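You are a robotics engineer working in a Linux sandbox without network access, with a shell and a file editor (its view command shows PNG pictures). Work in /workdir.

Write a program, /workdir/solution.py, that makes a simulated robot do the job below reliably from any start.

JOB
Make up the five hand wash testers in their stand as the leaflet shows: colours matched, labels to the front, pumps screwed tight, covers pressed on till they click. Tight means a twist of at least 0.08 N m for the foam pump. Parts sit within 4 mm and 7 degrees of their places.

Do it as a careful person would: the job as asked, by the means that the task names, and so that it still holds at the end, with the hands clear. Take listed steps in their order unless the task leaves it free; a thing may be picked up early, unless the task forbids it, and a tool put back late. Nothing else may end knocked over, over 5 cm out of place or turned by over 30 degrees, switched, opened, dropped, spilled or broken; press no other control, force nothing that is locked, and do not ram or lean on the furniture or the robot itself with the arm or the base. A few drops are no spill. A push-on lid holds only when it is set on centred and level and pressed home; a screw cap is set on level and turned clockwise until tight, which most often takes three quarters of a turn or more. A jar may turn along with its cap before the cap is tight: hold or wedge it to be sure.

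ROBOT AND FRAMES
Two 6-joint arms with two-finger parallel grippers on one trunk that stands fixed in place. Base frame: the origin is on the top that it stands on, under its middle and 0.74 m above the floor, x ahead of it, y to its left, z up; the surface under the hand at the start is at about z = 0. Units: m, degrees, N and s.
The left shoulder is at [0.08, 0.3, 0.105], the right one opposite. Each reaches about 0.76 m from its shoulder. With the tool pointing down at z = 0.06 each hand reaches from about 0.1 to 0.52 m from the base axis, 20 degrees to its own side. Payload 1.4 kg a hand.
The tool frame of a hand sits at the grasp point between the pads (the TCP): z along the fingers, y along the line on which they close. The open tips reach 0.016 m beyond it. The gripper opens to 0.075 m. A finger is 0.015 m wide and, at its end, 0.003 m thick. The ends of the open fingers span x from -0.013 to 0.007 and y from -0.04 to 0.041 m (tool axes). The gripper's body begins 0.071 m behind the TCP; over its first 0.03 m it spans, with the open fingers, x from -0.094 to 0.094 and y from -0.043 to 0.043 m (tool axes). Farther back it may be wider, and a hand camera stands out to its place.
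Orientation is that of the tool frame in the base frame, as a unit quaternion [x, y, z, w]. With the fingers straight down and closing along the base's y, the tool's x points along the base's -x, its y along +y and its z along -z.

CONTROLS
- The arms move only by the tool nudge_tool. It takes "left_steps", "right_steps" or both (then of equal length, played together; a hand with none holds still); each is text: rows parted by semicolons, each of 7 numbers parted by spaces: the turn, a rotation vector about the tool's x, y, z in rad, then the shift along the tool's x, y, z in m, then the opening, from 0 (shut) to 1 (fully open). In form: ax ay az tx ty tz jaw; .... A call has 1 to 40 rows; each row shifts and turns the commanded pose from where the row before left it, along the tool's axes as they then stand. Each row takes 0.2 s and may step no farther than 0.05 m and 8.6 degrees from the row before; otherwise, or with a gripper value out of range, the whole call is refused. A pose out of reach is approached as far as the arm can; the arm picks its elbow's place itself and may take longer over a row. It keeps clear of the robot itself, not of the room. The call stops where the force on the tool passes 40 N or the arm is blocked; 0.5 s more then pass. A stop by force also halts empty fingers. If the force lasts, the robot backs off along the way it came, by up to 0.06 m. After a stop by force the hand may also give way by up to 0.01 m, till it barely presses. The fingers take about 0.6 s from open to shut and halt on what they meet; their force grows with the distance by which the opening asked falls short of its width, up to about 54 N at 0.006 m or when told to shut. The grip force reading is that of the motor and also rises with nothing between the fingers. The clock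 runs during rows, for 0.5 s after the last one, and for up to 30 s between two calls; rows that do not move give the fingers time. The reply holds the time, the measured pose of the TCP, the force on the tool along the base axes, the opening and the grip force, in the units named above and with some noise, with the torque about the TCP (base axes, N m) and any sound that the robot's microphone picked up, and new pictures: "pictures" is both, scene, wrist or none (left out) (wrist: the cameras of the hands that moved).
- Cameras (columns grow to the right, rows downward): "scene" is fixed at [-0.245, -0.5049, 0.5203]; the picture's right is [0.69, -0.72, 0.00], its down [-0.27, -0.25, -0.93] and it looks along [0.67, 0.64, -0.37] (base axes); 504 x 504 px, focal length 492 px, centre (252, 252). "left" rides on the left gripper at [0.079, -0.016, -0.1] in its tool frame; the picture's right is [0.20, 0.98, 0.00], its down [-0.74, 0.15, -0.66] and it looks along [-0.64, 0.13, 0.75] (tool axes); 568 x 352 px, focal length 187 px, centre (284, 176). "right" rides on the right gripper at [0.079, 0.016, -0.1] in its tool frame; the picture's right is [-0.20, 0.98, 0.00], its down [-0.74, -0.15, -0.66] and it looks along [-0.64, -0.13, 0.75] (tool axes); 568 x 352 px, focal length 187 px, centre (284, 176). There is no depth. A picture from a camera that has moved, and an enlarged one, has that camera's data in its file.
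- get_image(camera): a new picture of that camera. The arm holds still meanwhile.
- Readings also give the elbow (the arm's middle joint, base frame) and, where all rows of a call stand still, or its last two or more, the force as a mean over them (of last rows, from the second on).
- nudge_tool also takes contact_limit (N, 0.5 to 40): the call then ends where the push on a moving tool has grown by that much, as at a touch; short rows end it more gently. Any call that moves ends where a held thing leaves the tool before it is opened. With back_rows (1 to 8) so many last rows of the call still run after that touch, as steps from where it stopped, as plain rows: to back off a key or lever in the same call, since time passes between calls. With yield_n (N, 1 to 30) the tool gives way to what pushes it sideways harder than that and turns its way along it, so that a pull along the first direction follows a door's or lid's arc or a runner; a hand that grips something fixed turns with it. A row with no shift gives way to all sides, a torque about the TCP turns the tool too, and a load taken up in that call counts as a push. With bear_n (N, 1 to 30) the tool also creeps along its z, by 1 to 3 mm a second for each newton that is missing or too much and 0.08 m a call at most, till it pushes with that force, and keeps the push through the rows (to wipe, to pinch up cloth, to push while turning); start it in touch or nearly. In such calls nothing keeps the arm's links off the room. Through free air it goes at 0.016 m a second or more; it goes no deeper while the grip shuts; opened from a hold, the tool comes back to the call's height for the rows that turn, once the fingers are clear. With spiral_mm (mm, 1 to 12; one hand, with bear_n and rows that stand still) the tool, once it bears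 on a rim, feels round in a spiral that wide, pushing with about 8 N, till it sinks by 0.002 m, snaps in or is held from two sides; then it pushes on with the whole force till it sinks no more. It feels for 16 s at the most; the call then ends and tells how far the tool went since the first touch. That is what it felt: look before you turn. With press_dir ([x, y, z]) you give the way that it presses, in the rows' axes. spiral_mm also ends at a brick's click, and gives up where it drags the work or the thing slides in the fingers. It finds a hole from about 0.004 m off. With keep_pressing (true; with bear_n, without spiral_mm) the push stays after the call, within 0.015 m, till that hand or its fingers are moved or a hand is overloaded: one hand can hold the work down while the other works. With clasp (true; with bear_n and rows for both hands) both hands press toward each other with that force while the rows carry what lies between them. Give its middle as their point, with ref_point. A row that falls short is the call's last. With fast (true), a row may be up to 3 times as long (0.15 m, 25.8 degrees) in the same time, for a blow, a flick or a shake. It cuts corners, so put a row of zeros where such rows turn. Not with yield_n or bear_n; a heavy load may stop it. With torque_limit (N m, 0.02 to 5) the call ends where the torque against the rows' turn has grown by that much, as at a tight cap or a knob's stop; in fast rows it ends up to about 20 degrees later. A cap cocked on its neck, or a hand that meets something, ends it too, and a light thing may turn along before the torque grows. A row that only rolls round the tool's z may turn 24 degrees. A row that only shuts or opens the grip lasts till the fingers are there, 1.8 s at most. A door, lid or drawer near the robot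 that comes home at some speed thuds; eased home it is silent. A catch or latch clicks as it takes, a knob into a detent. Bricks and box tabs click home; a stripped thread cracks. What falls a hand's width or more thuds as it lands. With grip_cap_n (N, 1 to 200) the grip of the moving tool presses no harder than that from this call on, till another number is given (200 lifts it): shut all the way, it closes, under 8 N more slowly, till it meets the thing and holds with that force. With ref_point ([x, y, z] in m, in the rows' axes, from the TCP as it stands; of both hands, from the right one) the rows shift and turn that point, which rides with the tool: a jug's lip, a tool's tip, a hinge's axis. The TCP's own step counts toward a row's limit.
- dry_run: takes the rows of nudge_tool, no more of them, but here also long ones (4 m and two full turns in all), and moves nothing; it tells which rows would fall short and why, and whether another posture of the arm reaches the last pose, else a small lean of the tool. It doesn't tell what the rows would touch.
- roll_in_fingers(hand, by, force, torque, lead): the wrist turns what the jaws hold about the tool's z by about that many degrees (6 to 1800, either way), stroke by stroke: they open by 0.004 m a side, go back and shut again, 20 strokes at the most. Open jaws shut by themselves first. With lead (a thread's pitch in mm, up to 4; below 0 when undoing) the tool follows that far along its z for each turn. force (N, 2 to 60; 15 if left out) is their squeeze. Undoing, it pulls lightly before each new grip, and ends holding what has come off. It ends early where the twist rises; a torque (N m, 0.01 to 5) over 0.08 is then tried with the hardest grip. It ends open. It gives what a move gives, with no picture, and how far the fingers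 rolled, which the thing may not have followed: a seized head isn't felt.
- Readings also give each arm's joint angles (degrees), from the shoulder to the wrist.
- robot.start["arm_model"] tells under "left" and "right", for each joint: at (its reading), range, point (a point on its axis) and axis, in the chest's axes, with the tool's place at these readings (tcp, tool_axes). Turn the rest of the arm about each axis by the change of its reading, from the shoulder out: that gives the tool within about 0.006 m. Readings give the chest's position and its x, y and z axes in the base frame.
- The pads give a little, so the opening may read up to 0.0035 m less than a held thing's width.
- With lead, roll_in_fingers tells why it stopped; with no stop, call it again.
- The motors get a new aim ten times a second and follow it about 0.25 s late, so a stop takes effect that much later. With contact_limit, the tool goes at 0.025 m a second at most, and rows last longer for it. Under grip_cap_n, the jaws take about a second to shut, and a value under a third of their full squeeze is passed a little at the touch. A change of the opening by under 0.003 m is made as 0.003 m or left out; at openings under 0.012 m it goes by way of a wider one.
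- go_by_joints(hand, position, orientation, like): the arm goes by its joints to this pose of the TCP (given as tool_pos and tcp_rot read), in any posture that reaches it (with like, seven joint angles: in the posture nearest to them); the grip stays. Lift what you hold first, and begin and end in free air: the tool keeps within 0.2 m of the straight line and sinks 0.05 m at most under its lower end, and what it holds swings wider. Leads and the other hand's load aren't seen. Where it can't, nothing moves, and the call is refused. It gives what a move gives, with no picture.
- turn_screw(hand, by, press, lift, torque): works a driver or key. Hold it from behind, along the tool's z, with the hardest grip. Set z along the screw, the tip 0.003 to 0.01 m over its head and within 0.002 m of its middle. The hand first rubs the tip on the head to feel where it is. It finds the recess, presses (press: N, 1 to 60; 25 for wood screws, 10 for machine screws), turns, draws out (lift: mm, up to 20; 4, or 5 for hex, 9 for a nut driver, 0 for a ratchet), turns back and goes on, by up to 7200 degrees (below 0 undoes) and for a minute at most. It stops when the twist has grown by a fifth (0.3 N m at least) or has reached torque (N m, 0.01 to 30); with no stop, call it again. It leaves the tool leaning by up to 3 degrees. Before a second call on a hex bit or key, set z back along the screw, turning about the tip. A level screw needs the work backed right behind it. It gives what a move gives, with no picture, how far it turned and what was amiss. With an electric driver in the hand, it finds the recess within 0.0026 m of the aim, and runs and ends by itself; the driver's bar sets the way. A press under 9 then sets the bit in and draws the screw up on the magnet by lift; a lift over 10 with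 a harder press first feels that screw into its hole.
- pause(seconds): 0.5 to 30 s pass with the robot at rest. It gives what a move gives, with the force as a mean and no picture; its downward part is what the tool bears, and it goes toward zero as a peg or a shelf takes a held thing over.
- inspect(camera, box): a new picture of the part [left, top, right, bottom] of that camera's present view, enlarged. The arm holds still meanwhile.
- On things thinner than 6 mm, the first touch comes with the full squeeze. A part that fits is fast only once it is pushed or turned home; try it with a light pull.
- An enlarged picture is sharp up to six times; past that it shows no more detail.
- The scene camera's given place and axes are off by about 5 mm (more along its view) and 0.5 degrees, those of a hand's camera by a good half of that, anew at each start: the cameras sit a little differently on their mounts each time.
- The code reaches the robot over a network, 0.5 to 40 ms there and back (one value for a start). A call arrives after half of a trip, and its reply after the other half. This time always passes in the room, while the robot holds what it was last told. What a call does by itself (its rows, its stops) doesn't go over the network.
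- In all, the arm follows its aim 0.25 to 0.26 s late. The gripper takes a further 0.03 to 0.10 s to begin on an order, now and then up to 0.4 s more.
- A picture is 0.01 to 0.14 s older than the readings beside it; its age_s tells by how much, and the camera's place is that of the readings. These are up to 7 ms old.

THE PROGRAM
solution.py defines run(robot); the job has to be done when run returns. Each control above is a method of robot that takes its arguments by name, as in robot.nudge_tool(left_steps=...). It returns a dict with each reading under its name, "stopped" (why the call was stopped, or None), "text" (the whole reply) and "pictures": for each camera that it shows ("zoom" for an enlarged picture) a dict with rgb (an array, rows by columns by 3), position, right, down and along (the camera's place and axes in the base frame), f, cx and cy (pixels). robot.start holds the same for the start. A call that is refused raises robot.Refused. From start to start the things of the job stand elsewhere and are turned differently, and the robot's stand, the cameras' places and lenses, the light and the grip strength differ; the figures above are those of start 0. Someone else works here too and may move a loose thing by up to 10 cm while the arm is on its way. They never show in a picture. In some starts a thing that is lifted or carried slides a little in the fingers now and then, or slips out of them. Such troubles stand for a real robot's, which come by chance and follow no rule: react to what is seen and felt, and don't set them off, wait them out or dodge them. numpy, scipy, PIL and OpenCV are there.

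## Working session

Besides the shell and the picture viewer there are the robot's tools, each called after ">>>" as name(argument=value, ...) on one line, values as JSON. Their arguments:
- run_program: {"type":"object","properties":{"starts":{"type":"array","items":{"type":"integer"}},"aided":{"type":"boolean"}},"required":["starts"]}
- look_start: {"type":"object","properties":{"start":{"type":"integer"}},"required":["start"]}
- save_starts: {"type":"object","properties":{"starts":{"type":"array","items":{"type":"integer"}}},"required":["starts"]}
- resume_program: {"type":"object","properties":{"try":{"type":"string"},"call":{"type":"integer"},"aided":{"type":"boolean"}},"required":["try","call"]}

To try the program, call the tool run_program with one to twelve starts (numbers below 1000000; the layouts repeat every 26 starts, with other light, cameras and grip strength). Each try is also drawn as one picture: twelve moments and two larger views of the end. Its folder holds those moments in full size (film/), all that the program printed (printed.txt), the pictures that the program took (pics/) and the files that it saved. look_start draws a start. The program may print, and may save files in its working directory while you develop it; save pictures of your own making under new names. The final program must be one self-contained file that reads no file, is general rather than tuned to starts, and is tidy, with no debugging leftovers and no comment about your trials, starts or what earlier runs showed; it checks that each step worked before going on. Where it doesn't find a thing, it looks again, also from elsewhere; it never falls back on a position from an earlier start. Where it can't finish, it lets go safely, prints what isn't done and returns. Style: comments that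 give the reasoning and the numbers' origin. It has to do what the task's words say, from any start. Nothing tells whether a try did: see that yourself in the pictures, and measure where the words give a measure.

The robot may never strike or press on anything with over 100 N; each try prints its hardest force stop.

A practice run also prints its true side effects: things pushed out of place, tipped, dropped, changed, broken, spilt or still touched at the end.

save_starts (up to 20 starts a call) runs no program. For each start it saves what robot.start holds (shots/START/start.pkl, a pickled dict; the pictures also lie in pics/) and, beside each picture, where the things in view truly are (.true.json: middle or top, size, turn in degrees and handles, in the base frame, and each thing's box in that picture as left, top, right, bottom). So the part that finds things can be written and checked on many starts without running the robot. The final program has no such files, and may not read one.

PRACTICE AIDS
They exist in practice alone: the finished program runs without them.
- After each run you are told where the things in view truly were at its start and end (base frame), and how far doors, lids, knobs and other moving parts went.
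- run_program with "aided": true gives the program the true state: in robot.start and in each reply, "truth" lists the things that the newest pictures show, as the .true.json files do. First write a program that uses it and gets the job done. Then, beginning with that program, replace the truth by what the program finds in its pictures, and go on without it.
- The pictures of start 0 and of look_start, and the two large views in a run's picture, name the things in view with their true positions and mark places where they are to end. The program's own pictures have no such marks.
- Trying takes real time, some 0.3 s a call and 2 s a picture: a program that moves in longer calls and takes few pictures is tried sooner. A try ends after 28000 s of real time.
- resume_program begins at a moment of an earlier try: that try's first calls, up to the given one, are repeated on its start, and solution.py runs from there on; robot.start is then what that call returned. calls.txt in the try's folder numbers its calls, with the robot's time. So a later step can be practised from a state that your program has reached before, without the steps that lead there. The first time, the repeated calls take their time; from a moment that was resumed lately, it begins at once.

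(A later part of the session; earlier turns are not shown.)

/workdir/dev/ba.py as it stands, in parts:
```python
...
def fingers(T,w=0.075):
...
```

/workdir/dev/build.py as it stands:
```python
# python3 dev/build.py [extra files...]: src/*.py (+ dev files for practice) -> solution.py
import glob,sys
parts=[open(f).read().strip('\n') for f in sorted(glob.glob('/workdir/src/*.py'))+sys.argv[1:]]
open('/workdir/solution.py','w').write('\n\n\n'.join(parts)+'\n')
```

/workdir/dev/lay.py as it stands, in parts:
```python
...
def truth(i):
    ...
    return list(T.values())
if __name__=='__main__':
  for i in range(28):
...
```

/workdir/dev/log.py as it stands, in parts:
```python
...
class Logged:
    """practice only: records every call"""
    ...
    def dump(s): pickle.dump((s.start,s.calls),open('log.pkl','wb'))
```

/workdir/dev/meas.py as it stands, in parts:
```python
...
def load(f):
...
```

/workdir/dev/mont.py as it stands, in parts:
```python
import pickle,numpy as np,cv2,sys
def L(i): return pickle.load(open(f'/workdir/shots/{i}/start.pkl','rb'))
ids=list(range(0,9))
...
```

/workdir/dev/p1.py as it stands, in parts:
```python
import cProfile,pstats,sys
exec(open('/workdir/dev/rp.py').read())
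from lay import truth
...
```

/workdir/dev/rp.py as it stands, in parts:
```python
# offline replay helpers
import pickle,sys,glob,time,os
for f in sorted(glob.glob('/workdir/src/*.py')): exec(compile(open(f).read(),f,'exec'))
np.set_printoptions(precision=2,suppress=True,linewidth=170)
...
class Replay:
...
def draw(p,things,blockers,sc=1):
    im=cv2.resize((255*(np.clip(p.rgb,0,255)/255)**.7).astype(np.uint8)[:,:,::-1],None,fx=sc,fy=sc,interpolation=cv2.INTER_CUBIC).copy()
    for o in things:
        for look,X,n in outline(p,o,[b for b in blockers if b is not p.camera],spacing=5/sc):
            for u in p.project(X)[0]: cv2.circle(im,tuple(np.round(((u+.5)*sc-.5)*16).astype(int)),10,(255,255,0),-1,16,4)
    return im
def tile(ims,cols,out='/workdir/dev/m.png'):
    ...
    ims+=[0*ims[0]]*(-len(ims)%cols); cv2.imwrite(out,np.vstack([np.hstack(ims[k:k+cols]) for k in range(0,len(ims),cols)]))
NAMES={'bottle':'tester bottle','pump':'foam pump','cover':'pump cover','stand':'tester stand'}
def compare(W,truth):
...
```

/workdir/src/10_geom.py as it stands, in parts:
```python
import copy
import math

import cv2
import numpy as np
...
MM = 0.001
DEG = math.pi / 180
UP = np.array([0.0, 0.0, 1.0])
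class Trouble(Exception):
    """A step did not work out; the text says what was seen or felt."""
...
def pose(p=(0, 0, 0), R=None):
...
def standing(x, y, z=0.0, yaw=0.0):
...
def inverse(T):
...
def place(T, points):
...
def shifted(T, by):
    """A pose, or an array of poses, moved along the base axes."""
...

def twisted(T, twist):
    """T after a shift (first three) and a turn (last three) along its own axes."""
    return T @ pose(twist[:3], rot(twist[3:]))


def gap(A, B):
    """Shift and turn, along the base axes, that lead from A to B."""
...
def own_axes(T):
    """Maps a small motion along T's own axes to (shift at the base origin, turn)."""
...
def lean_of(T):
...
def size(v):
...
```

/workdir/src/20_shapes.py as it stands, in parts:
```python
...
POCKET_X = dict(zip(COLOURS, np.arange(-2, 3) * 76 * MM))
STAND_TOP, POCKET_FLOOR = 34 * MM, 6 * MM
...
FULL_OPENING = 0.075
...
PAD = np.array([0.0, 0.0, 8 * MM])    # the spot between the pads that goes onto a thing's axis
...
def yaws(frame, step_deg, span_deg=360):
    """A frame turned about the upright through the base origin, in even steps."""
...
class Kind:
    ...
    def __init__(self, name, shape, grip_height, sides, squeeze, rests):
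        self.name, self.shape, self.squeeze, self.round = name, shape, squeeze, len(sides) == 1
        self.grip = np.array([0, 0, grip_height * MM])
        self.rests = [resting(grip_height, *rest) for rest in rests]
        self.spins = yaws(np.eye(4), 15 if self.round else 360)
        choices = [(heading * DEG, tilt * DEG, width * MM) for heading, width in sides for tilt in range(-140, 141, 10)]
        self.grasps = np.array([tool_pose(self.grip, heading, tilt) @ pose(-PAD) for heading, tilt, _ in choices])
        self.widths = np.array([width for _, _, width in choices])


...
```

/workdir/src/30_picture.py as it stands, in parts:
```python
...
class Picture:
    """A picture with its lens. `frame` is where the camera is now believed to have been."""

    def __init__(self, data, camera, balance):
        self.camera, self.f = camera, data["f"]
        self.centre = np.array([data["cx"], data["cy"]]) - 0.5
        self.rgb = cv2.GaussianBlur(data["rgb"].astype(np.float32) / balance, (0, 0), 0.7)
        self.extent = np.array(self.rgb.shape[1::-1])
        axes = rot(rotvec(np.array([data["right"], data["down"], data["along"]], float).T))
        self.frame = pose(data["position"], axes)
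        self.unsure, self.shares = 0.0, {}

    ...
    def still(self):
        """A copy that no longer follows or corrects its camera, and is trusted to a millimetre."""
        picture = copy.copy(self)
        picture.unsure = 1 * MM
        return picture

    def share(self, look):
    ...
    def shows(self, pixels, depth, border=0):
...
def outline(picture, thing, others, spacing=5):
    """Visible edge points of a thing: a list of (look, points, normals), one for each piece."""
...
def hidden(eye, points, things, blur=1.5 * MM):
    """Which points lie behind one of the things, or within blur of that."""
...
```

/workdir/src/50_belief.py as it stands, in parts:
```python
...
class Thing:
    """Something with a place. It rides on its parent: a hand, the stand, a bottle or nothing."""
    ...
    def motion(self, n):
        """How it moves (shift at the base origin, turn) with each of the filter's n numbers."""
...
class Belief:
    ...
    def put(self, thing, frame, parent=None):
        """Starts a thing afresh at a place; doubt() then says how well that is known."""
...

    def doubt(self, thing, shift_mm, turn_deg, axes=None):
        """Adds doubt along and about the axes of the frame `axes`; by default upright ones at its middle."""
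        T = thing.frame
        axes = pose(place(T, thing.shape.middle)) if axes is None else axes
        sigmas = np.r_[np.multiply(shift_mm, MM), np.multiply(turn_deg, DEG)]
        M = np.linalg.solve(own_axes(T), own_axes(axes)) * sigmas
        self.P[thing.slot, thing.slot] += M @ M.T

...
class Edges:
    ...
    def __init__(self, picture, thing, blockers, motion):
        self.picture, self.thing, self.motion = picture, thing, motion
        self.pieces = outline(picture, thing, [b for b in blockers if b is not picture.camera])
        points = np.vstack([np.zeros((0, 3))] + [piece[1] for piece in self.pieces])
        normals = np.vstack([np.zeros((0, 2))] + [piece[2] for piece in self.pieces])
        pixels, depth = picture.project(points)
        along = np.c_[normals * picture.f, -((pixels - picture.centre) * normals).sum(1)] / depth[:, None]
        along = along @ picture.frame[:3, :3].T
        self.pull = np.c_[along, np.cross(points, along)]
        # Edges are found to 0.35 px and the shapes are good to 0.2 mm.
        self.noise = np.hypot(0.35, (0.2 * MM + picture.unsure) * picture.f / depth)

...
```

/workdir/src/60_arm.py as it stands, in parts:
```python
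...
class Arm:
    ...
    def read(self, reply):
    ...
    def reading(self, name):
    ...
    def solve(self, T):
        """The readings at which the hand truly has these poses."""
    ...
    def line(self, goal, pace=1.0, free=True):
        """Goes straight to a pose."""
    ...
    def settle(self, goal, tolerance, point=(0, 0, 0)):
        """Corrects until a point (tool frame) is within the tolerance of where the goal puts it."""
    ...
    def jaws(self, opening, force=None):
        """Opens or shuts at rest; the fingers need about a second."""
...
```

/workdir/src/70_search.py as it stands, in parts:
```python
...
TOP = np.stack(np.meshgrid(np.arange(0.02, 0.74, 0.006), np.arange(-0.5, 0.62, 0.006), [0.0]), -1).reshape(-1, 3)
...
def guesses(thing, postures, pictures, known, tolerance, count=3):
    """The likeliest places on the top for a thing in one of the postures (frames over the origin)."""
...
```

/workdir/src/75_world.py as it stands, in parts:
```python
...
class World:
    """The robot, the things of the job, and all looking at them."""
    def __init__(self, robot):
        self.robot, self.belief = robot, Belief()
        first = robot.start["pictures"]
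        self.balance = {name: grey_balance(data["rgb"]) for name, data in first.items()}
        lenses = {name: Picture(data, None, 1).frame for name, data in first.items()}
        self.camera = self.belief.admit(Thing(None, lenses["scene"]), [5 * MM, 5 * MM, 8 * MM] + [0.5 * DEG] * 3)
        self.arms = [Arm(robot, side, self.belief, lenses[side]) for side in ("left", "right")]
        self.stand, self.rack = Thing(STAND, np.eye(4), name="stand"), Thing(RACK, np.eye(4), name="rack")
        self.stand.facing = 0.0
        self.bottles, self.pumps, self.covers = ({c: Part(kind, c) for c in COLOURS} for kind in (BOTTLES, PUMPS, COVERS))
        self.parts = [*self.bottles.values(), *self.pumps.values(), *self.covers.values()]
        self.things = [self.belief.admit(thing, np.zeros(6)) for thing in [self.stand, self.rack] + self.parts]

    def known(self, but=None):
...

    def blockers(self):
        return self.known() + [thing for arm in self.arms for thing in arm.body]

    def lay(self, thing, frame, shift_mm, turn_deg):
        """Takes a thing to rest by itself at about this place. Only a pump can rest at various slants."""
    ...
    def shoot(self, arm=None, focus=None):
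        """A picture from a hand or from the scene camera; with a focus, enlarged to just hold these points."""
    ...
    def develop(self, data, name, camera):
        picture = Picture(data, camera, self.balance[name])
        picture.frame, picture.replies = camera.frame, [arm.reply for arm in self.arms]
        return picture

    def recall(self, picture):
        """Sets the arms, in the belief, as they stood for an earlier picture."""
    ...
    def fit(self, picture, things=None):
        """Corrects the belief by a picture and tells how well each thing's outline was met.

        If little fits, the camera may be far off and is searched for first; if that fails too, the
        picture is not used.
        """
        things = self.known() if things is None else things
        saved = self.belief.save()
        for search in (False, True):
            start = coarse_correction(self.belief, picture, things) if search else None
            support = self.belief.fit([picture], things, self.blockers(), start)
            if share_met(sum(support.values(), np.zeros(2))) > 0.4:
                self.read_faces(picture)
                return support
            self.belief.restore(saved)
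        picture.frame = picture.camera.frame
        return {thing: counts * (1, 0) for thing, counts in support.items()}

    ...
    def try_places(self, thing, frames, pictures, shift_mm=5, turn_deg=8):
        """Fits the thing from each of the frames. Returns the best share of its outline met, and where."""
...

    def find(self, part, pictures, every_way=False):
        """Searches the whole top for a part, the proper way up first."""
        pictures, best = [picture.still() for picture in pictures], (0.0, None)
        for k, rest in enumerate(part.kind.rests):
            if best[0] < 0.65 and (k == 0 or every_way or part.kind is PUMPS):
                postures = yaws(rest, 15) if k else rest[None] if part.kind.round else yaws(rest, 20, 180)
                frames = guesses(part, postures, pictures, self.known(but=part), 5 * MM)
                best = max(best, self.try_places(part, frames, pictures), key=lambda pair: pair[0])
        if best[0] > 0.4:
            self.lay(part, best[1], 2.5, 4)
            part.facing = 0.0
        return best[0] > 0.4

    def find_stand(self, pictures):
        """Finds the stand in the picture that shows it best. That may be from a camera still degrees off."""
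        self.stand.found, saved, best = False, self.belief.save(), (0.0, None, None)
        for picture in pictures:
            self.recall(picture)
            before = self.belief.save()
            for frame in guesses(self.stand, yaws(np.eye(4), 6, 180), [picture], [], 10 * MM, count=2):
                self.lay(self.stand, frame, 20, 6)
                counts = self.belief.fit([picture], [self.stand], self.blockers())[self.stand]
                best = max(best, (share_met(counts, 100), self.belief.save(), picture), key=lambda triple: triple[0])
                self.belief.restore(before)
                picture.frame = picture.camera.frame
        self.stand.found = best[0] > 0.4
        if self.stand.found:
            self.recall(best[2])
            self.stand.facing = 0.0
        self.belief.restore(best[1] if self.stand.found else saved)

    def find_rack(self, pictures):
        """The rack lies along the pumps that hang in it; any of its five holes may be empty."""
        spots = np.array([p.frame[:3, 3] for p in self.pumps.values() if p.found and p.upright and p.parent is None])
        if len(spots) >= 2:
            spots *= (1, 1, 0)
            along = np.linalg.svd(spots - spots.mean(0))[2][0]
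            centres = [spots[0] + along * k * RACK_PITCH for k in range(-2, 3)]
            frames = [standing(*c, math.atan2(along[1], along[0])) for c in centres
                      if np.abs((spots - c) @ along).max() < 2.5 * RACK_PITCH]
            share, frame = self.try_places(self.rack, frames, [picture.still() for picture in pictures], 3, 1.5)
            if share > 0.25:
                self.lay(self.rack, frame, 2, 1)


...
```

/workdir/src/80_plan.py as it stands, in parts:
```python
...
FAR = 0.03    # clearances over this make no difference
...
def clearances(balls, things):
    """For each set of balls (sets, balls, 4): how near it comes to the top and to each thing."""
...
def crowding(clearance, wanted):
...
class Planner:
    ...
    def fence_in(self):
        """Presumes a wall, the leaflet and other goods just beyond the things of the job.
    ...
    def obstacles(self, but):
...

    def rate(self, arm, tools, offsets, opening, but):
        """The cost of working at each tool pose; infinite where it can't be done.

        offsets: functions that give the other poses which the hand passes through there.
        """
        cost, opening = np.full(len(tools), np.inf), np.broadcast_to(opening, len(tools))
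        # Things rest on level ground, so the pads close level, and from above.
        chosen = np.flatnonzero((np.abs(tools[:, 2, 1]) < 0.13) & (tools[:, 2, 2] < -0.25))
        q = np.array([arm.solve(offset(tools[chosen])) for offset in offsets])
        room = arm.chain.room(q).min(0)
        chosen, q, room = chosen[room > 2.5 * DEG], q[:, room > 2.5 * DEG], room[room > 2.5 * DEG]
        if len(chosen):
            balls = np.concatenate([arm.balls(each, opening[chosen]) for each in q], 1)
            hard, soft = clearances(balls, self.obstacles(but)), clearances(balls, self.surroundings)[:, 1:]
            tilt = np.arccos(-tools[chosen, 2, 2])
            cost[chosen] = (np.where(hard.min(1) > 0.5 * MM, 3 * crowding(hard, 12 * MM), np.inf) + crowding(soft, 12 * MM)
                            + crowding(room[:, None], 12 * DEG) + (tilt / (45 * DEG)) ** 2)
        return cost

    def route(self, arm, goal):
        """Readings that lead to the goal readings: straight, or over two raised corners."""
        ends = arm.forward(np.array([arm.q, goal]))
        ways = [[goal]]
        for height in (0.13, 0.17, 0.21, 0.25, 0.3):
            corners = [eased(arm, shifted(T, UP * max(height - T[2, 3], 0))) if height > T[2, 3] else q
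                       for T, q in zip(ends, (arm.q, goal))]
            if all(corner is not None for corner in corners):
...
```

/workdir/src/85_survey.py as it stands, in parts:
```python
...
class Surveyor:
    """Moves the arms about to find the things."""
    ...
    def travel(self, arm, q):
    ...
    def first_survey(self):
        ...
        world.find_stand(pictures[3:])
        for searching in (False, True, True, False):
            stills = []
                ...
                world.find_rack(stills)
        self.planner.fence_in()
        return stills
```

View /workdir/dev/m.png

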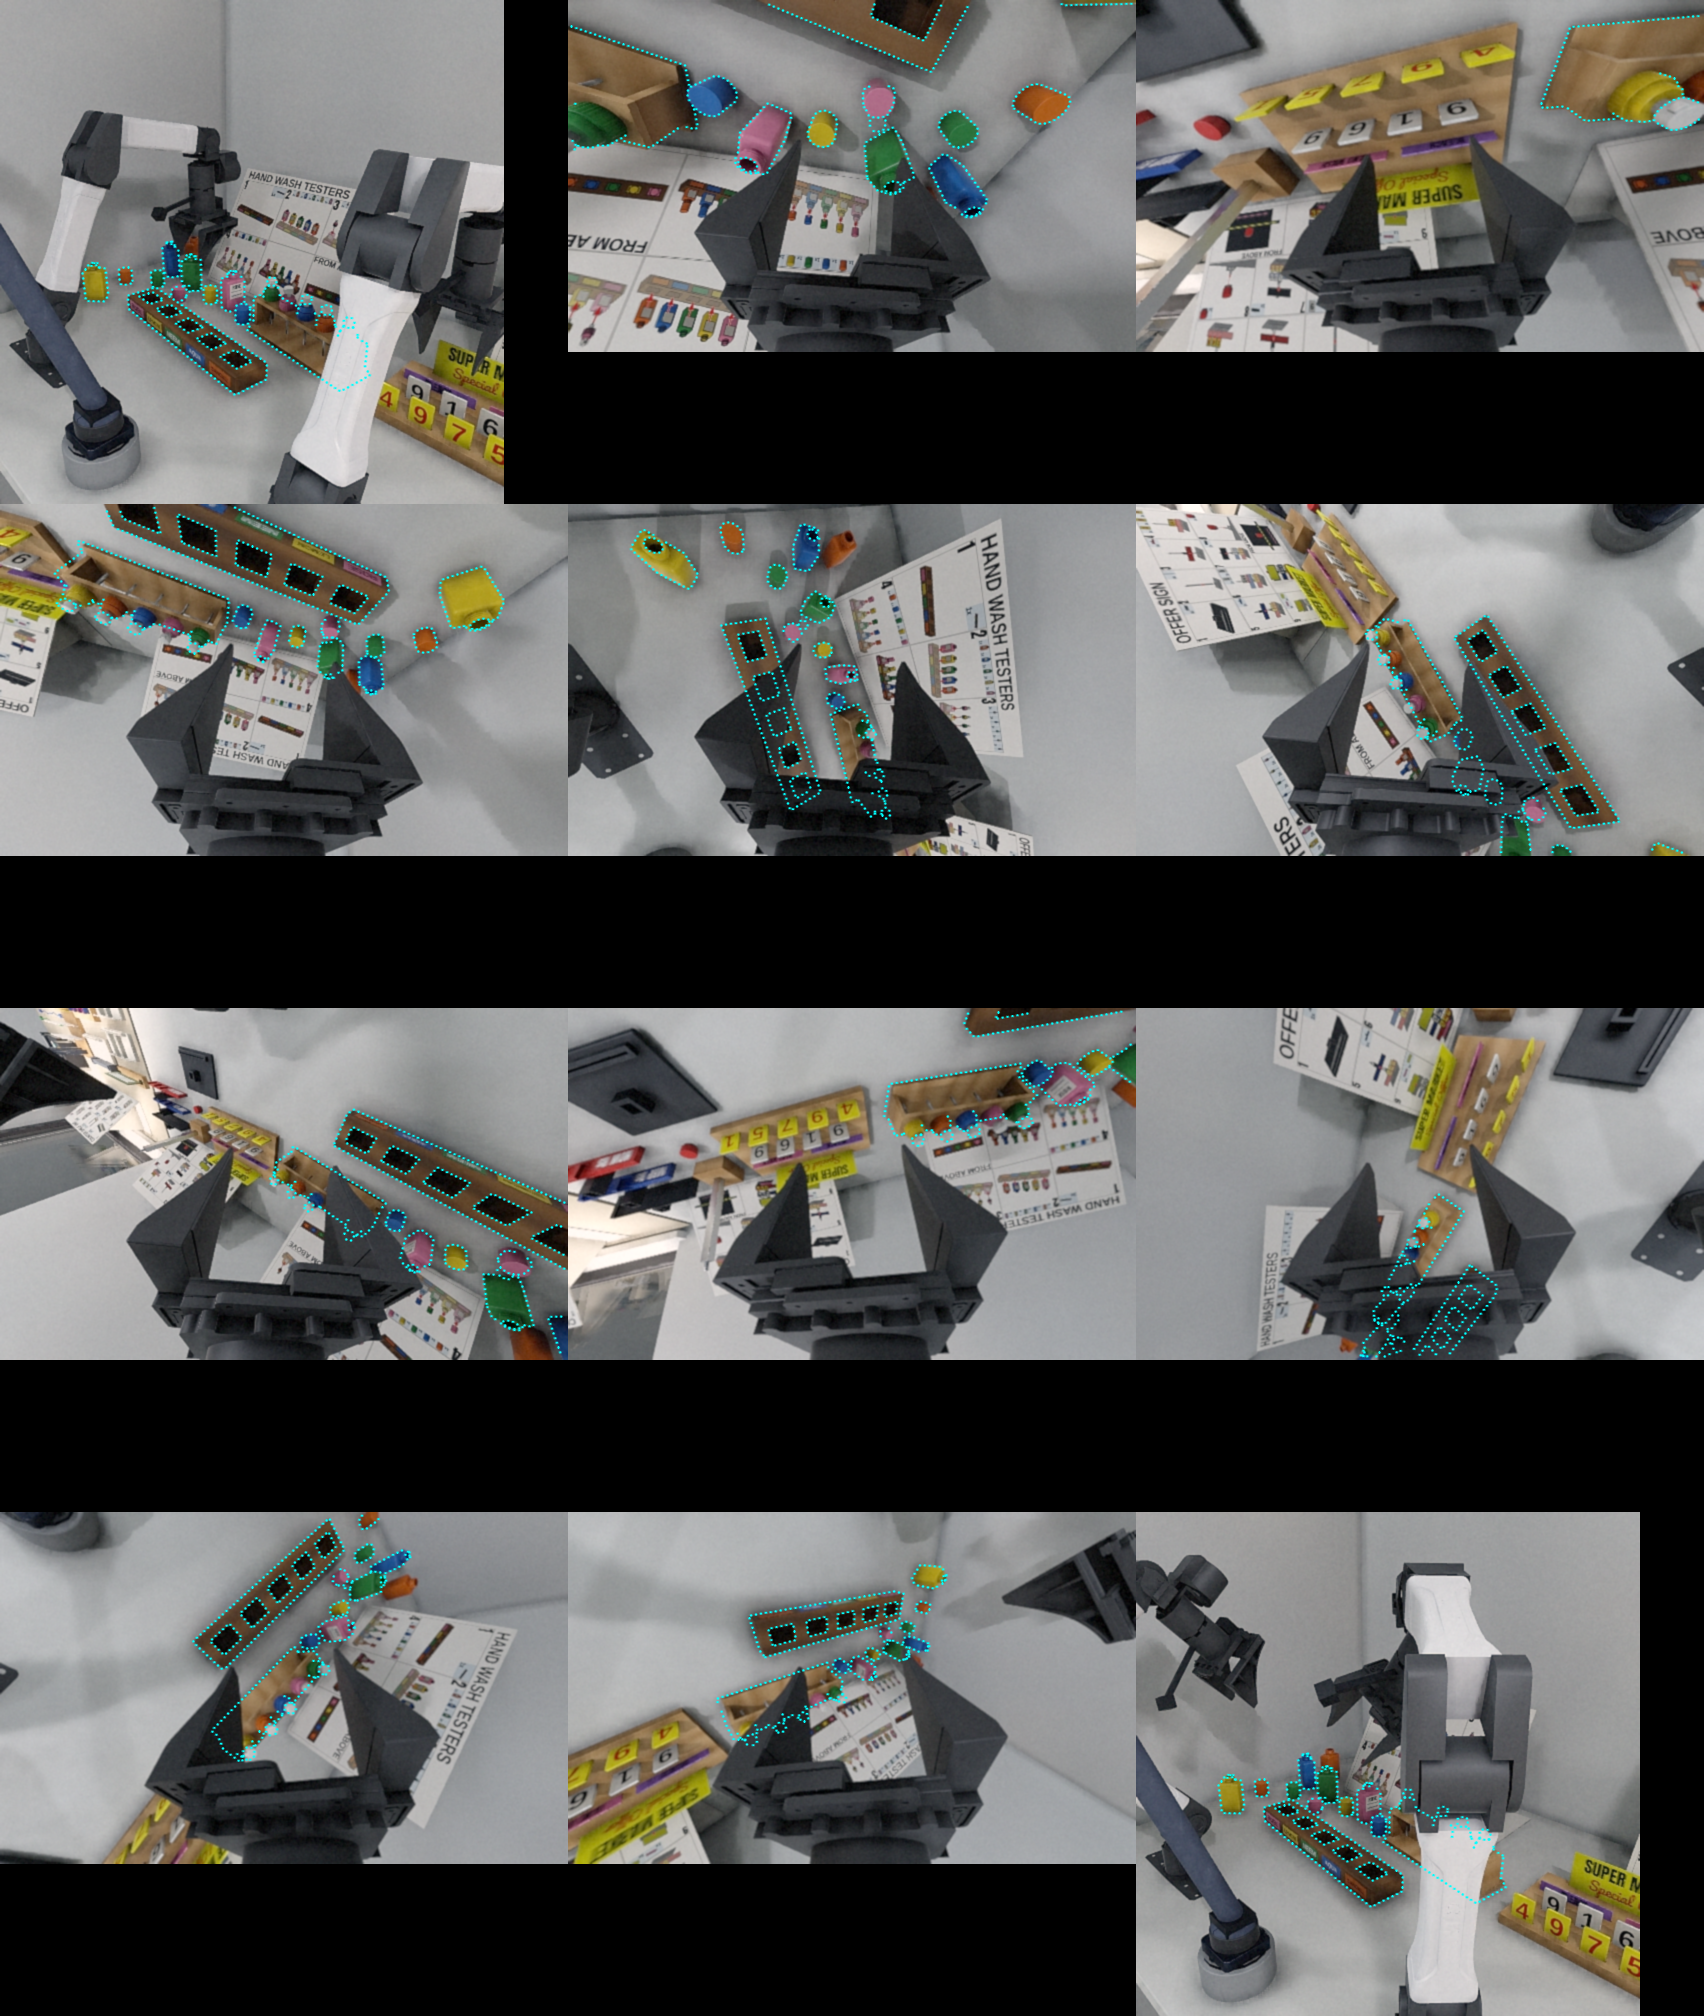

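```bash
cd /workdir && python3 - <<'E'
import re
def sub(f,a,b,n=1):
    s=open(f).read(); assert s.count(a)>=1,(f,a); open(f,'w').write(s.replace(a,b) if n==0 else s.replace(a,b,n))
sub('src/30_picture.py','''    """A picture with its lens. `frame` is where the camera is now believed to have been."""''','''    """A picture with its lens. `frame` is where the camera is now believed to have been, and `screens`
    are the robot's own parts, which may be in the way."""''')
sub('src/30_picture.py','self.unsure, self.shares = 0.0, {}','self.unsure, self.shares, self.screens = 0.0, {}, []')
sub('src/30_picture.py','''        picture.unsure = 1 * MM
''','''        picture.unsure = 1 * MM
        picture.screens = [Thing(screen.shape, screen.frame) for screen in self.screens]
''')
sub('src/50_belief.py','outline(picture, thing, [b for b in blockers if b is not picture.camera])','outline(picture, thing, blockers + picture.screens)')
sub('src/75_world.py','''    def blockers(self):
        return self.known() + [thing for arm in self.arms for thing in arm.body]

''','')
sub('src/75_world.py','self.blockers()','self.known()',0)
sub('src/75_world.py','''            free = picture.shows(pixels, depth) & ~hidden(eye, points, [b for b in self.known() if b not in (thing, picture.camera)])''','''            free = picture.shows(pixels, depth) & ~hidden(eye, points, self.known(but=thing) + picture.screens)''')
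sub('src/75_world.py','''        return picture

    def recall''','''        picture.screens = [thing for arm in self.arms for thing in arm.body if thing is not camera]
        return picture

    def recall''')
s=open('src/75_world.py').read()
a=s.index('    def find(self'); b=s.index('    def find_stand')
s=s[:a]+'''    def find(self, part, pictures, least, every_way=True):
        """Searches the whole top for a part, the proper way up first. `least` of its outline has to be met."""
        best = (0.0, None)
        for k, rest in enumerate(part.kind.rests):
            if k == 0 or (every_way and best[0] < 0.7):
                postures = yaws(rest, 15) if k else rest[None] if part.kind.round else yaws(rest, 20, 180)
                frames = guesses(part, postures, pictures, self.known(but=part), 5 * MM)
                best = max(best, self.try_places(part, frames, pictures), key=lambda pair: pair[0])
        if best[0] > least:
            self.lay(part, best[1], 2.5, 4)
            part.facing = 0.0
        return best[0] > least

'''+s[b:]
s=s.replace("self.try_places(self.rack, frames, [picture.still() for picture in pictures], 3, 1.5)","self.try_places(self.rack, frames, pictures, 3, 1.5)")
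s=s.replace("[*self.bottles.values(), *self.pumps.values(), *self.covers.values()]","[*self.bottles.values(), *self.covers.values(), *self.pumps.values()]")
open('src/75_world.py','w').write(s)
s=open('src/85_survey.py').read()
a=s.index('        for searching in'); b=s.index('        self.planner.fence_in')
s=s[:a]+'''        # What is plain to see comes first, so that a doubtful match can't take another part's paint.
        for least, every_way in ((0.6, False), (0.55, True), (0.4, True), (None, None)):
            stills = []
            for picture in pictures:
                world.recall(picture)
                world.fit(picture)
                stills.append(picture.still())
            for part in world.parts:
                if least and not part.found:
                    world.find(part, stills, least, every_way)
            if least and not world.rack.found:
                world.find_rack(stills)
'''+s[b:]
open('src/85_survey.py','w').write(s)
sub('dev/rp.py','[b for b in blockers if b is not p.camera]','blockers+p.screens')
sub('dev/rp.py','import pickle,sys,glob,time,os','import pickle,sys,glob,time,os\nos.environ["OPENBLAS_NUM_THREADS"]="1"')
E
cat > dev/r1.py <<'E'
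exec(open('/workdir/dev/rp.py').read())
from lay import truth
ims=[]
_tp=World.try_places; LOG=[]
def tp(self,thing,*a,**k):
    r=_tp(self,thing,*a,**k); LOG.append(f"{thing.name[0]}{thing.name.split()[-1][0]}{'' if r[1] is None or lean_of(r[1])<.5 else 'L'}:{r[0]:.2f}"); return r
World.try_places=tp
for d in sys.argv[1:]:
    R=Replay(d); S=Surveyor(R); W=S.world; t=time.time(); LOG.clear(); st=S.first_survey()
    print(d,'%.0fs'%(time.time()-t),compare(W,truth(int(d.split('start')[1])%26))); print('   ',*LOG)
    ims+=[draw(p,W.known(),W.known()) for p in st]
if len(sys.argv)==2: tile(ims,3)
E
(python3 dev/r1.py runs/014_start{0,6,13} > /tmp/a.txt 2>&1 &  python3 dev/r1.py runs/014_start{23,25} > /tmp/b.txt 2>&1; wait); cat /tmp/a.txt /tmp/b.txt
```

```text
runs/014_start0 21s gauge -0,-0,0.1 median 0.9 bad ['yellow pump:6mm'] missing []
    pb:0.76 yb:0.85 gb:0.82 bb:0.86 ob:0.61 pc:0.82 yc:0.83 gc:0.86 bc:0.88 oc:0.86 pp:0.64 yp:0.65 gp:0.77 bp:0.64 op:0.56 rr:0.57 op:0.59 opL:0.11
runs/014_start6 20s gauge -0,4,0.1 median 0.8 bad [] missing []
    pb:0.76 yb:0.47 gb:0.70 bb:0.73 ob:0.69 pc:0.63 yc:0.64 gc:0.63 bc:0.73 oc:0.61 pp:0.68 yp:0.39 gp:0.65 bp:0.73 op:0.68 rr:0.57 yb:0.71 yp:0.27 ypL:0.82
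runs/014_start13 21s gauge -1,-1,0.2 median 1.1 bad ['green pump:12mm'] missing []
    pb:0.45 yb:0.67 gb:0.60 bb:0.74 ob:0.61 pc:0.74 yc:0.60 gc:0.74 bc:0.56 oc:0.70 pp:0.72 yp:0.66 gp:0.17 bp:0.81 op:0.69 rr:0.61 pb:0.77 gb:0.85 bc:0.87 gp:0.15 gpL:0.52 gp:0.15 gpL:0.52
runs/014_start23 20s gauge -0,1,-0.0 median 0.8 bad ['orange bottle:yaw180'] missing []
    pb:0.64 yb:0.70 gb:0.56 bb:0.73 ob:0.69 pc:0.77 yc:0.83 gc:0.76 bc:0.76 oc:0.66 pp:0.71 yp:0.73 gp:0.74 bp:0.80 op:0.70 rr:0.53 gb:0.66 gbL:0.24 gbL:0.18
runs/014_start25 23s gauge 1,-0,-0.0 median 1.1 bad [] missing []
    pb:0.79 yb:0.78 gb:0.75 bb:0.52 ob:0.75 pc:0.86 yc:0.79 gc:0.79 bc:0.88 oc:0.70 pp:0.69 yp:0.69 gp:0.65 bp:0.65 op:0.68 rr:0.62 bb:0.54 bbL:0.24 bbL:0.34 bb:0.55 bbL:0.24 bbL:0.34
```

```bash
cd /workdir && python3 - <<'E'
def sub(f,a,b,n=1):
    s=open(f).read(); assert s.count(a)>=1,(f,a); open(f,'w').write(s.replace(a,b) if n==0 else s.replace(a,b,n))
sub('src/10_geom.py','''def twisted(''','''def backed(T, by):
    """A tool pose, or an array of them, drawn back along its fingers."""
    return T @ pose((0, 0, -by))


def twisted(''')
sub('src/50_belief.py','''    def doubt(self''','''    def attach(self, thing, parent):
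        """Lets a thing ride on another parent from now on, and keeps all that is known of its place."""
        n, frame = len(self.P), thing.frame
        F = np.eye(n)
        F[thing.slot] = np.linalg.solve(own_axes(frame), thing.motion(n) - (parent.motion(n) if parent else 0))
        self.P = F @ self.P @ F.T
        thing.parent, thing.state = parent, inverse(parent.frame) @ frame if parent else frame

    def doubt(self''')
s=open('src/80_plan.py').read()
a=s.index('    def rate('); b=s.index('    def route(')
s=s[:a]+'''    def rise(self, part, frame):
        """How far a part at this frame has to go straight up to be free of what it sits in."""
        heights = np.arange(0, 0.12, 2 * MM)
        column = np.c_[frame[:3, 3] + heights[:, None] * UP, 0 * heights][:, None]
        inside = clearances(column, self.obstacles([part]))[:, 1:].min(1) < 0
        return heights[inside].max(initial=0) + HOVER

    def rate(self, arm, tools, opening, but, rise=0.0):
        """The cost of working at each tool pose, with the way in and the way up; infinite if it can't be done."""
        shape, tools = tools.shape[:-2], tools.reshape(-1, 4, 4)
        cost, opening = np.full(len(tools), np.inf), np.broadcast_to(opening, shape).ravel()
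        # Things rest on level ground, so the pads close about level, and from above.
        chosen = np.flatnonzero((np.abs(tools[:, 2, 1]) < 0.13) & (tools[:, 2, 2] < -0.25))
        tools = tools[chosen]
        q = arm.solve(np.array([tools, backed(tools, APPROACH / 3), backed(tools, APPROACH), shifted(tools, UP * rise)]))
        room = arm.chain.room(q).min(0, initial=np.inf)
        reached = room > 2.5 * DEG
        if reached.any():
            chosen, tilt = chosen[reached], np.arccos(-tools[reached, 2, 2].clip(-1, 1))
            balls = np.concatenate([arm.balls(each[reached], opening[chosen]) for each in q], 1)
            hard, soft = clearances(balls, self.obstacles(but)), clearances(balls, self.surroundings)[:, 1:]
            cost[chosen] = (np.where(hard.min(1) > 0.5 * MM, 3 * crowding(hard, 12 * MM), np.inf) + crowding(soft, 12 * MM)
                            + crowding(room[reached, None], 12 * DEG) + (tilt / (45 * DEG)) ** 2)
        return cost.reshape(shape)

    def rate_grasps(self, arm, part, frames, grasps, widths):
        """Costs by frame, spin and grasp, of holding the part at each of the frames."""
        spun = frames[:, None] @ part.kind.spins
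        opening = np.minimum(widths + SPARE_OPENING, FULL_OPENING)
        return self.rate(arm, spun[:, :, None] @ grasps, opening, [part], self.rise(part, frames[0]))

    def stopovers(self, part):
        """Frames at which a part can be put down to take a new grip: on free spots, or in the rack."""
        spots = TOP[::7][(TOP[::7, 0] > 0.12) & (TOP[::7, 0] < 0.42) & (np.abs(TOP[::7, 1]) < 0.36)]
        balls = np.c_[spots + UP * 0.02, np.full(len(spots), 0.06)][:, None]
        crowd = crowding(clearances(balls, self.obstacles([part]) + self.surroundings)[:, 1:], FAR)
        chosen = []
        # One spot well within each arm's reach, and one within both arms'.
        for middle in ((0.28, 0.25), (0.28, -0.25), (0.2, 0)):
            chosen.append(spots[np.argmin(crowd + 5 * np.linalg.norm(spots[:, :2] - middle, axis=1))])
        postures = [rest[None] if part.kind.round and lean_of(rest) < 0.1 else yaws(rest, 30) for rest in part.kind.stops]
        return np.concatenate([shifted(np.concatenate(postures), spot) for spot in chosen])

    def carry(self, part, goal):
        """The best way to take hold of a part so as to bring it to the goal, by stopovers if need be."""
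        kind, arms = part.kind, self.world.arms

        def table(frames):
            return np.stack([self.rate_grasps(arm, part, frames, kind.grasps, kind.widths) for arm in arms], 1)

        taking, ends, to_go = table(part.frame[None])[0], goal[None], np.zeros(1)
        giving = table(ends).min(2)
        if (taking.min(1) + giving).min() > STOPOVER:
            ends = np.concatenate([ends, self.stopovers(part)])
            giving = np.concatenate([giving, table(ends[1:]).min(2)])
            to_go = np.r_[0, np.full(len(ends) - 1, np.inf)]
            for _ in range(2):
                to_go[1:] = STOPOVER + (giving[1:] + (giving + to_go[:, None, None]).min(0)).min((1, 2))
        cost = taking + (giving + to_go[:, None, None]).min(0)[:, None]
        a, s, g = np.unravel_index(cost.argmin(), cost.shape)
        return Carry(cost.min(), arms[a], kind.spins[s] @ kind.grasps[g], kind.widths[g], ends, to_go)

    def destination(self, arm, carry):
        """Where to take the held part, as it really lies in the hand: the goal (0) or a stopover, and the frame."""
        part, grasp = arm.held, inverse(arm.held.state)[None]
        cost = np.concatenate([self.rate_grasps(arm, part, frames, grasp, carry.width)[..., 0]
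                               for frames in (carry.ends[:1], carry.ends[1:]) if len(frames)]) + carry.to_go[:, None]
        if np.isinf(cost.min()):
            raise Trouble(f"the {part.name} can't be put down as it lies in the hand")
        end, s = np.unravel_index(cost.argmin(), cost.shape)
        return end, part.kind.spins[s]

'''+s[b:]
s=s.replace('''POLE =''','''HOVER, APPROACH, SPARE_OPENING = 18 * MM, 60 * MM, 15 * MM
STOPOVER = 4.0    # what a new grip is worth; a finger that passes a thing by 4 mm costs about 1.3
Carry = namedtuple("Carry", "cost arm grasp width ends to_go")
POLE =''',1)
open('src/80_plan.py','w').write(s)
sub('src/10_geom.py','import math\n','import math\nfrom collections import namedtuple\n')
sub('src/20_shapes.py','''        self.spins =''','''        # A pump doesn't stand by itself, and a bottle is not laid down: it is open.
        self.stops = self.rests[{"bottle": slice(1), "pump": slice(1, 2), "cover": slice(2)}[name]]
        self.spins =''')
E
cat > dev/plan1.py <<'E'
# offline: planner over true layouts
exec(open('/workdir/dev/rp.py').read())
from lay import truth
def build(i):
    class R: start=pickle.load(open(f'/workdir/shots/{i}/start.pkl','rb'))
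    S=Surveyor(R); W=S.world; T=truth(i)
    def of(n): return [t for t in T if t['name']==n]
    s=of('tester stand')[0]; W.lay(W.stand,standing(*s['centre'][:2],0,s['yaw']*DEG),1,1)
    for p,t in zip(W.bottles.values(),of('tester bottle')): W.lay(p,standing(*t['centre'][:2],0,t['yaw']*DEG),1,1)
    for p,t in zip(W.covers.values(),of('pump cover')): W.lay(p,standing(*t['centre'][:2]),1,1)
    up=[t for t in of('foam pump') if t['tilt']<20]
    for p,t in zip(W.pumps.values(),up): W.lay(p,standing(*t['centre'][:2],.014),1,1)
    if len(up)>=2:
        sp=np.array([t['centre'] for t in up])*(1,1,0); al=np.linalg.svd(sp-sp.mean(0))[2][0]; al*=np.sign(al[1]); top=sp[np.argmax(sp[:,1])]
        W.lay(W.rack,standing(*(top-al*.1),math.atan2(al[1],al[0])),1,1)
    S.planner.fence_in(); return S,W
if __name__=='__main__':
  for i in map(int,sys.argv[1:]):
    S,W=build(i); t=time.time(); out=[]
    for group,seat in ((W.bottles,lambda c:W.stand.frame@pose((POCKET_X[c],0,POCKET_FLOOR))),(W.pumps,lambda c:W.bottles[c].frame@pose((0,0,.018))),(W.covers,lambda c:W.bottles[c].frame@pose((0,0,.0913)))):
        todo=[p for p in group.values() if p.found]
        while todo:
            plans=[(S.planner.carry(p,seat(p.colour)),p) for p in todo]; c,p=min(plans,key=lambda x:x[0].cost)
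            T=p.frame@c.grasp; out.append(f"{c.arm.side[0]}{c.cost:.1f}/{math.degrees(math.acos(min(1,-T[2,2]))):.0f}{'s' if len(c.ends)>1 else ''}")
            W.belief.put(p,seat(p.colour)); todo.remove(p)
        out.append('|')
    print(i,'%.0fs'%(time.time()-t),*out,flush=True)
E
(python3 dev/plan1.py $(seq 0 12) > /tmp/a.txt 2>&1 &  python3 dev/plan1.py $(seq 13 25) > /tmp/b.txt 2>&1; wait); cat /tmp/a.txt /tmp/b.txt
```

```text
0 7s l0.1/10 l0.1/10 l0.4/20 l0.5/10 l7.1/40s | r1.9/20 l2.0/20 r2.4/30 l2.5/20 l3.8/40 | l0.3/10 l0.3/10 l0.3/10 l0.3/10 l0.7/20 |
1 7s l0.1/10 l0.1/10 l0.4/20 r0.7/20 l4.5/20s | r2.4/20 r2.6/30 l2.9/30 l3.5/40 | l0.3/10 l0.3/10 l0.5/20 l0.5/20 l1.2/30 |
2 7s l0.1/10 l0.1/10 r0.6/20 l1.9/10 l10.8/40s | r1.9/20 r2.1/20 l2.2/20 l3.1/30 | l0.3/10 l0.4/10 l0.4/10 l0.4/20 l0.5/10 |
3 8s l0.0/0 r0.1/10 l0.3/0 l5.2/20s l10.3/50s | r1.7/10 r1.7/20 r1.8/20 r2.5/30 l2.8/20 | l0.3/10 r0.3/10 l0.4/10 l0.5/20 l0.7/20 |
4 6s l0.1/10 l0.2/10 l0.4/20 l0.9/30 l4.1/10s | r2.0/20 r2.2/20 l2.5/20 l3.1/30 | l0.3/10 l0.4/10 l0.4/10 l0.5/20 l2.0/20 |
5 3s l0.0/0 l0.0/0 l0.0/0 l0.5/10 l2.1/0 | l2.1/20 r2.1/20 l2.5/20 l3.4/20 | l0.3/10 l0.4/10 l0.6/10 l0.6/20 l0.9/20 |
6 9s l0.0/0 l0.2/0 l1.1/30 l4.1/10s r9.7/20s | r1.9/20 r1.9/20 l2.0/20 l2.5/30 | l0.3/10 l0.3/10 r0.4/10 l0.4/20 l0.5/20 |
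7 11s l0.0/0 l0.1/10 l0.1/0 l4.1/10s | r2.0/20 l2.1/20 r3.2/40 l3.2/30 linf/140s | l0.3/10 l0.4/10 l0.4/10 l0.7/20 linf/140s |
8 4s l0.1/10 l0.2/10 l0.4/20 l0.4/20 l3.1/10 | r2.6/20 r2.6/30 l3.0/30 l3.8/40 | l0.3/10 l0.3/10 l0.3/10 l0.4/20 r0.5/20 |
9 10s l0.0/0 r0.1/0 l4.5/10s l5.1/30s l9.6/20s | r1.7/10 r1.7/20 r1.7/20 r2.4/30 | r0.3/10 l0.3/10 l0.4/10 l0.9/30 r1.1/30 |
10 9s l0.1/10 l0.4/20 l0.6/20 l1.0/0 l6.0/40s | r2.1/20 r2.1/20 l2.6/30 r3.3/40 l3.6/40 | l0.3/10 l0.3/10 l0.5/20 r0.9/20 l1.6/30 |
11 6s l0.0/0 l0.2/10 l0.4/10 l2.0/10 l7.9/20s | l2.4/20 r2.4/30 r3.1/40 l3.2/30 | l0.3/10 l0.3/10 l0.3/10 l0.4/10 l0.9/20 |
12 8s l0.1/10 l0.4/20 l0.8/20 l0.9/30 l18.2/40s | r2.1/20 r2.1/20 r2.5/30 r3.2/40 l3.4/40 | l0.3/10 l0.3/10 l0.5/20 l0.6/20 l0.6/20 |
13 11s l0.4/20 l3.3/20 l4.2/10s l4.3/10s l4.6/20s | r2.4/20 r2.4/20 r2.7/30 l3.1/40 | l0.3/10 l0.4/10 l0.4/10 l0.5/20 l0.6/20 |
14 6s l0.1/10 l0.4/20 l1.0/0 l3.1/30 l6.6/40s | r1.7/20 r1.7/10 l1.9/20 l2.4/20 | l0.3/10 l0.3/10 l0.5/20 l0.5/10 l1.0/30 |
15 3s l0.0/0 l0.0/0 l0.1/10 l0.3/0 l0.3/10 | r1.9/20 r2.3/30 l2.7/20 l3.1/20 | l0.3/10 l0.4/10 l0.6/20 l0.6/20 l0.6/20 |
16 11s l0.1/10 l0.5/20 r0.5/10 l4.2/10s l5.5/20s | r1.9/20 r1.9/20 r2.5/30 r2.5/30 l4.1/40s | l0.3/10 l0.3/10 l0.3/10 l0.4/10 l0.6/20 |
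17 7s l0.0/0 l0.1/10 l0.2/0 l0.7/20 l4.4/10s | r1.7/20 r1.8/20 r1.8/10 r2.6/30 l2.8/30 | l0.3/10 l0.3/10 r0.4/10 l0.6/10 l1.4/30 |
18 8s l0.0/0 l0.1/0 l0.4/20 l5.1/10s l13.0/50s | r1.8/20 l1.8/20 r1.9/20 l3.2/30 l3.3/20 | l0.4/10 l0.6/20 l0.8/20 |
19 12s l0.0/0 l0.0/0 l4.2/10s l5.4/30s l5.5/20s | r2.2/20 r2.6/30 l2.9/30 l3.8/40 | l0.3/10 l0.3/10 l0.3/10 l0.4/20 l0.5/10 |
20 6s l0.1/10 l0.4/10 l0.4/20 l0.7/20 l5.4/30s | r2.5/20 r2.6/30 l2.9/30 r3.3/40 | l0.3/10 l0.3/10 l0.5/10 l0.5/20 l0.5/20 |
21 10s l0.2/10 l0.4/20 l0.4/20 l4.3/10s l9.6/30s | r2.0/20 r2.0/20 r2.0/20 r2.7/30 l3.1/30 | l0.3/10 l0.3/10 l0.3/10 l0.5/20 l0.5/20 |
22 4s l0.1/10 l0.1/10 l0.1/10 l1.4/30 l2.3/30 | r1.8/20 r1.9/20 l2.0/20 r2.2/20 r2.9/30 | l0.3/10 l0.4/10 l0.5/20 l0.8/20 l1.0/20 |
23 7s l0.0/0 l0.1/0 l0.8/0 l0.5/0 l10.3/20s | r1.7/20 l1.7/20 r1.8/20 r2.5/30 r3.2/40 | l0.3/10 l0.4/10 l0.4/10 l0.5/20 l1.1/20 |
24 4s l0.0/0 l0.1/10 r0.3/10 l0.4/20 l2.5/20 | r2.0/20 r2.4/20 l2.5/30 l2.8/30 | l0.3/10 l0.3/10 l0.5/20 l0.9/20 l1.1/10 |
25 7s l0.0/0 l0.1/0 l0.1/0 l1.0/10 l22.4/40s | l2.0/20 r2.1/20 r2.5/30 l3.0/30 r3.2/40 | l0.3/10 l0.3/10 l0.3/10 l0.4/10 l1.1/30 |
```

```bash
cd /workdir && cat > src/90_handle.py <<'E'
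# ---------------------------------------------------------------- taking and putting

class Handler(Surveyor):
    """Carries parts about, and looks before and after each step."""

    def look(self, arm, *touched, focus=None):
        """Corrects the belief by a hand's picture. Things that may have been touched get more doubt first."""
        for thing in touched:
            self.belief.doubt(thing, (1, 1, 0.02), (0.02, 0.02, 1.5 if isinstance(thing, Part) else 0.3))
        picture = self.world.shoot(arm, focus)
        return self.world.fit(picture)

    def shake(self, arm, amount):
        """A held part can slide along the pads and swing about the line on which they close."""
        self.belief.doubt(arm.held, np.array([1, 0.2, 1]) * amount, np.array([0.3, 2, 0.3]) * amount, arm.frame @ pose(PAD))

    def take(self, part, carry):
        arm, planned = carry.arm, part.frame
        arm.opening = min(carry.width + SPARE_OPENING, FULL_OPENING)
        self.travel(arm, arm.solve(backed(planned @ carry.grasp, APPROACH)))
        for distance in (APPROACH / 3, 0):
            self.look(arm, part)
            arm.line(backed(part.frame @ carry.grasp, distance), 0.5)
        self.look(arm)
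        arm.settle(part.frame @ carry.grasp, 1.5 * MM, PAD)
        rise = self.planner.rise(part, part.frame)
        arm.jaws(0, part.kind.squeeze)
        self.belief.attach(part, arm)
        arm.held = part
        self.belief.doubt(part, (0.7, 1.5, 0.3), (1, 1, 3), arm.frame @ pose(PAD))
        arm.line(shifted(arm.frame, UP * rise), 0.4, free=False)
        self.look(arm)

    def line_up(self, arm, goal, height, tolerance):
        """Brings the held part to a height over the frame that goal() gives, and makes sure by close looks."""
        part = arm.held

        def tool():
            return shifted(goal() @ inverse(part.state), UP * height)

        arm.line(tool(), 0.4)
        for _ in range(6):
            self.look(arm, focus=np.vstack([place(T, part.shape.corners) for T in (part.frame, goal())]))
            miss = gap(part.frame, goal())
            if size(miss[:2]) + 0.02 * size(miss[3:]) < tolerance:
                break
            arm.line(tool())

    def let_go(self, arm, parent):
        part, arm.held = arm.held, None
        self.belief.attach(part, parent)
        arm.jaws(min(arm.width + SPARE_OPENING, FULL_OPENING))
        arm.line(backed(arm.frame, APPROACH), 0.5, free=False)
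E
cat > dev/x5.py <<'E'
def truth_of(robot,name,near):
    T=[t for t in robot.truth if t['name']==name]
    t=min(T,key=lambda t:size(np.array(t['centre'])-near)); return t
def f(v,k=MM): return np.round(np.array(v)/k,1).tolist()
def run(robot):
    robot=Logged(robot)
    try:
        S=Handler(robot); S.first_survey(); W=S.world; P=S.planner
        _look=S.look
        todo=list(W.bottles.values())
        while todo:
            seat=lambda p: W.stand.frame@pose((POCKET_X[p.colour],0,POCKET_FLOOR))
            c,p=min(((P.carry(p,seat(p)),p) for p in todo),key=lambda x:x[0].cost); todo.remove(p)
            if len(c.ends)>1: continue
            arm=c.arm; S.take(p,c)
            print(p.name,arm.side,'t',robot.t,'call',len(robot.calls),'w',arm.width,'inhand err',f(gap(inverse(c.grasp)@pose(p.kind.grip),p.state@pose(p.kind.grip))[:3]),f(gap(inverse(c.grasp),p.state)[3:],DEG))
            goal=lambda: seat(p)
            S.travel(arm,arm.solve(shifted(goal()@inverse(p.state),UP*P.rise(p,goal()))))
            S.shake(arm,1); S.look(arm,W.stand); n=len(robot.calls)
            S.line_up(arm,goal,31*MM,0.8*MM)
            m=gap(goal(),p.frame); print('  lined',len(robot.calls)-n,f(m[:3]),f(m[3:],DEG))
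            for h in (20,1):
                arm.line(shifted(goal()@inverse(p.state),UP*h*MM),0.2,free=False); m0=gap(goal(),p.frame)
                S.shake(arm,1); S.look(arm,W.stand); m=gap(goal(),p.frame); print('  h',h,f(m0[:3]),'seen',f(m[:3]),f(m[3:],DEG),arm.reading('contact_force'))
                if m[2]>25*MM: break
            S.let_go(arm,W.stand); S.belief.doubt(p,(1,1,2),(1,1,2)); s=S.look(arm,W.stand); m=gap(goal(),p.frame); print('  end',f(m[:3]),f(m[3:],DEG),s[p])
    finally: robot.dump()
E
python3 dev/build.py dev/log.py dev/x5.py
```

```text
(no output)
```

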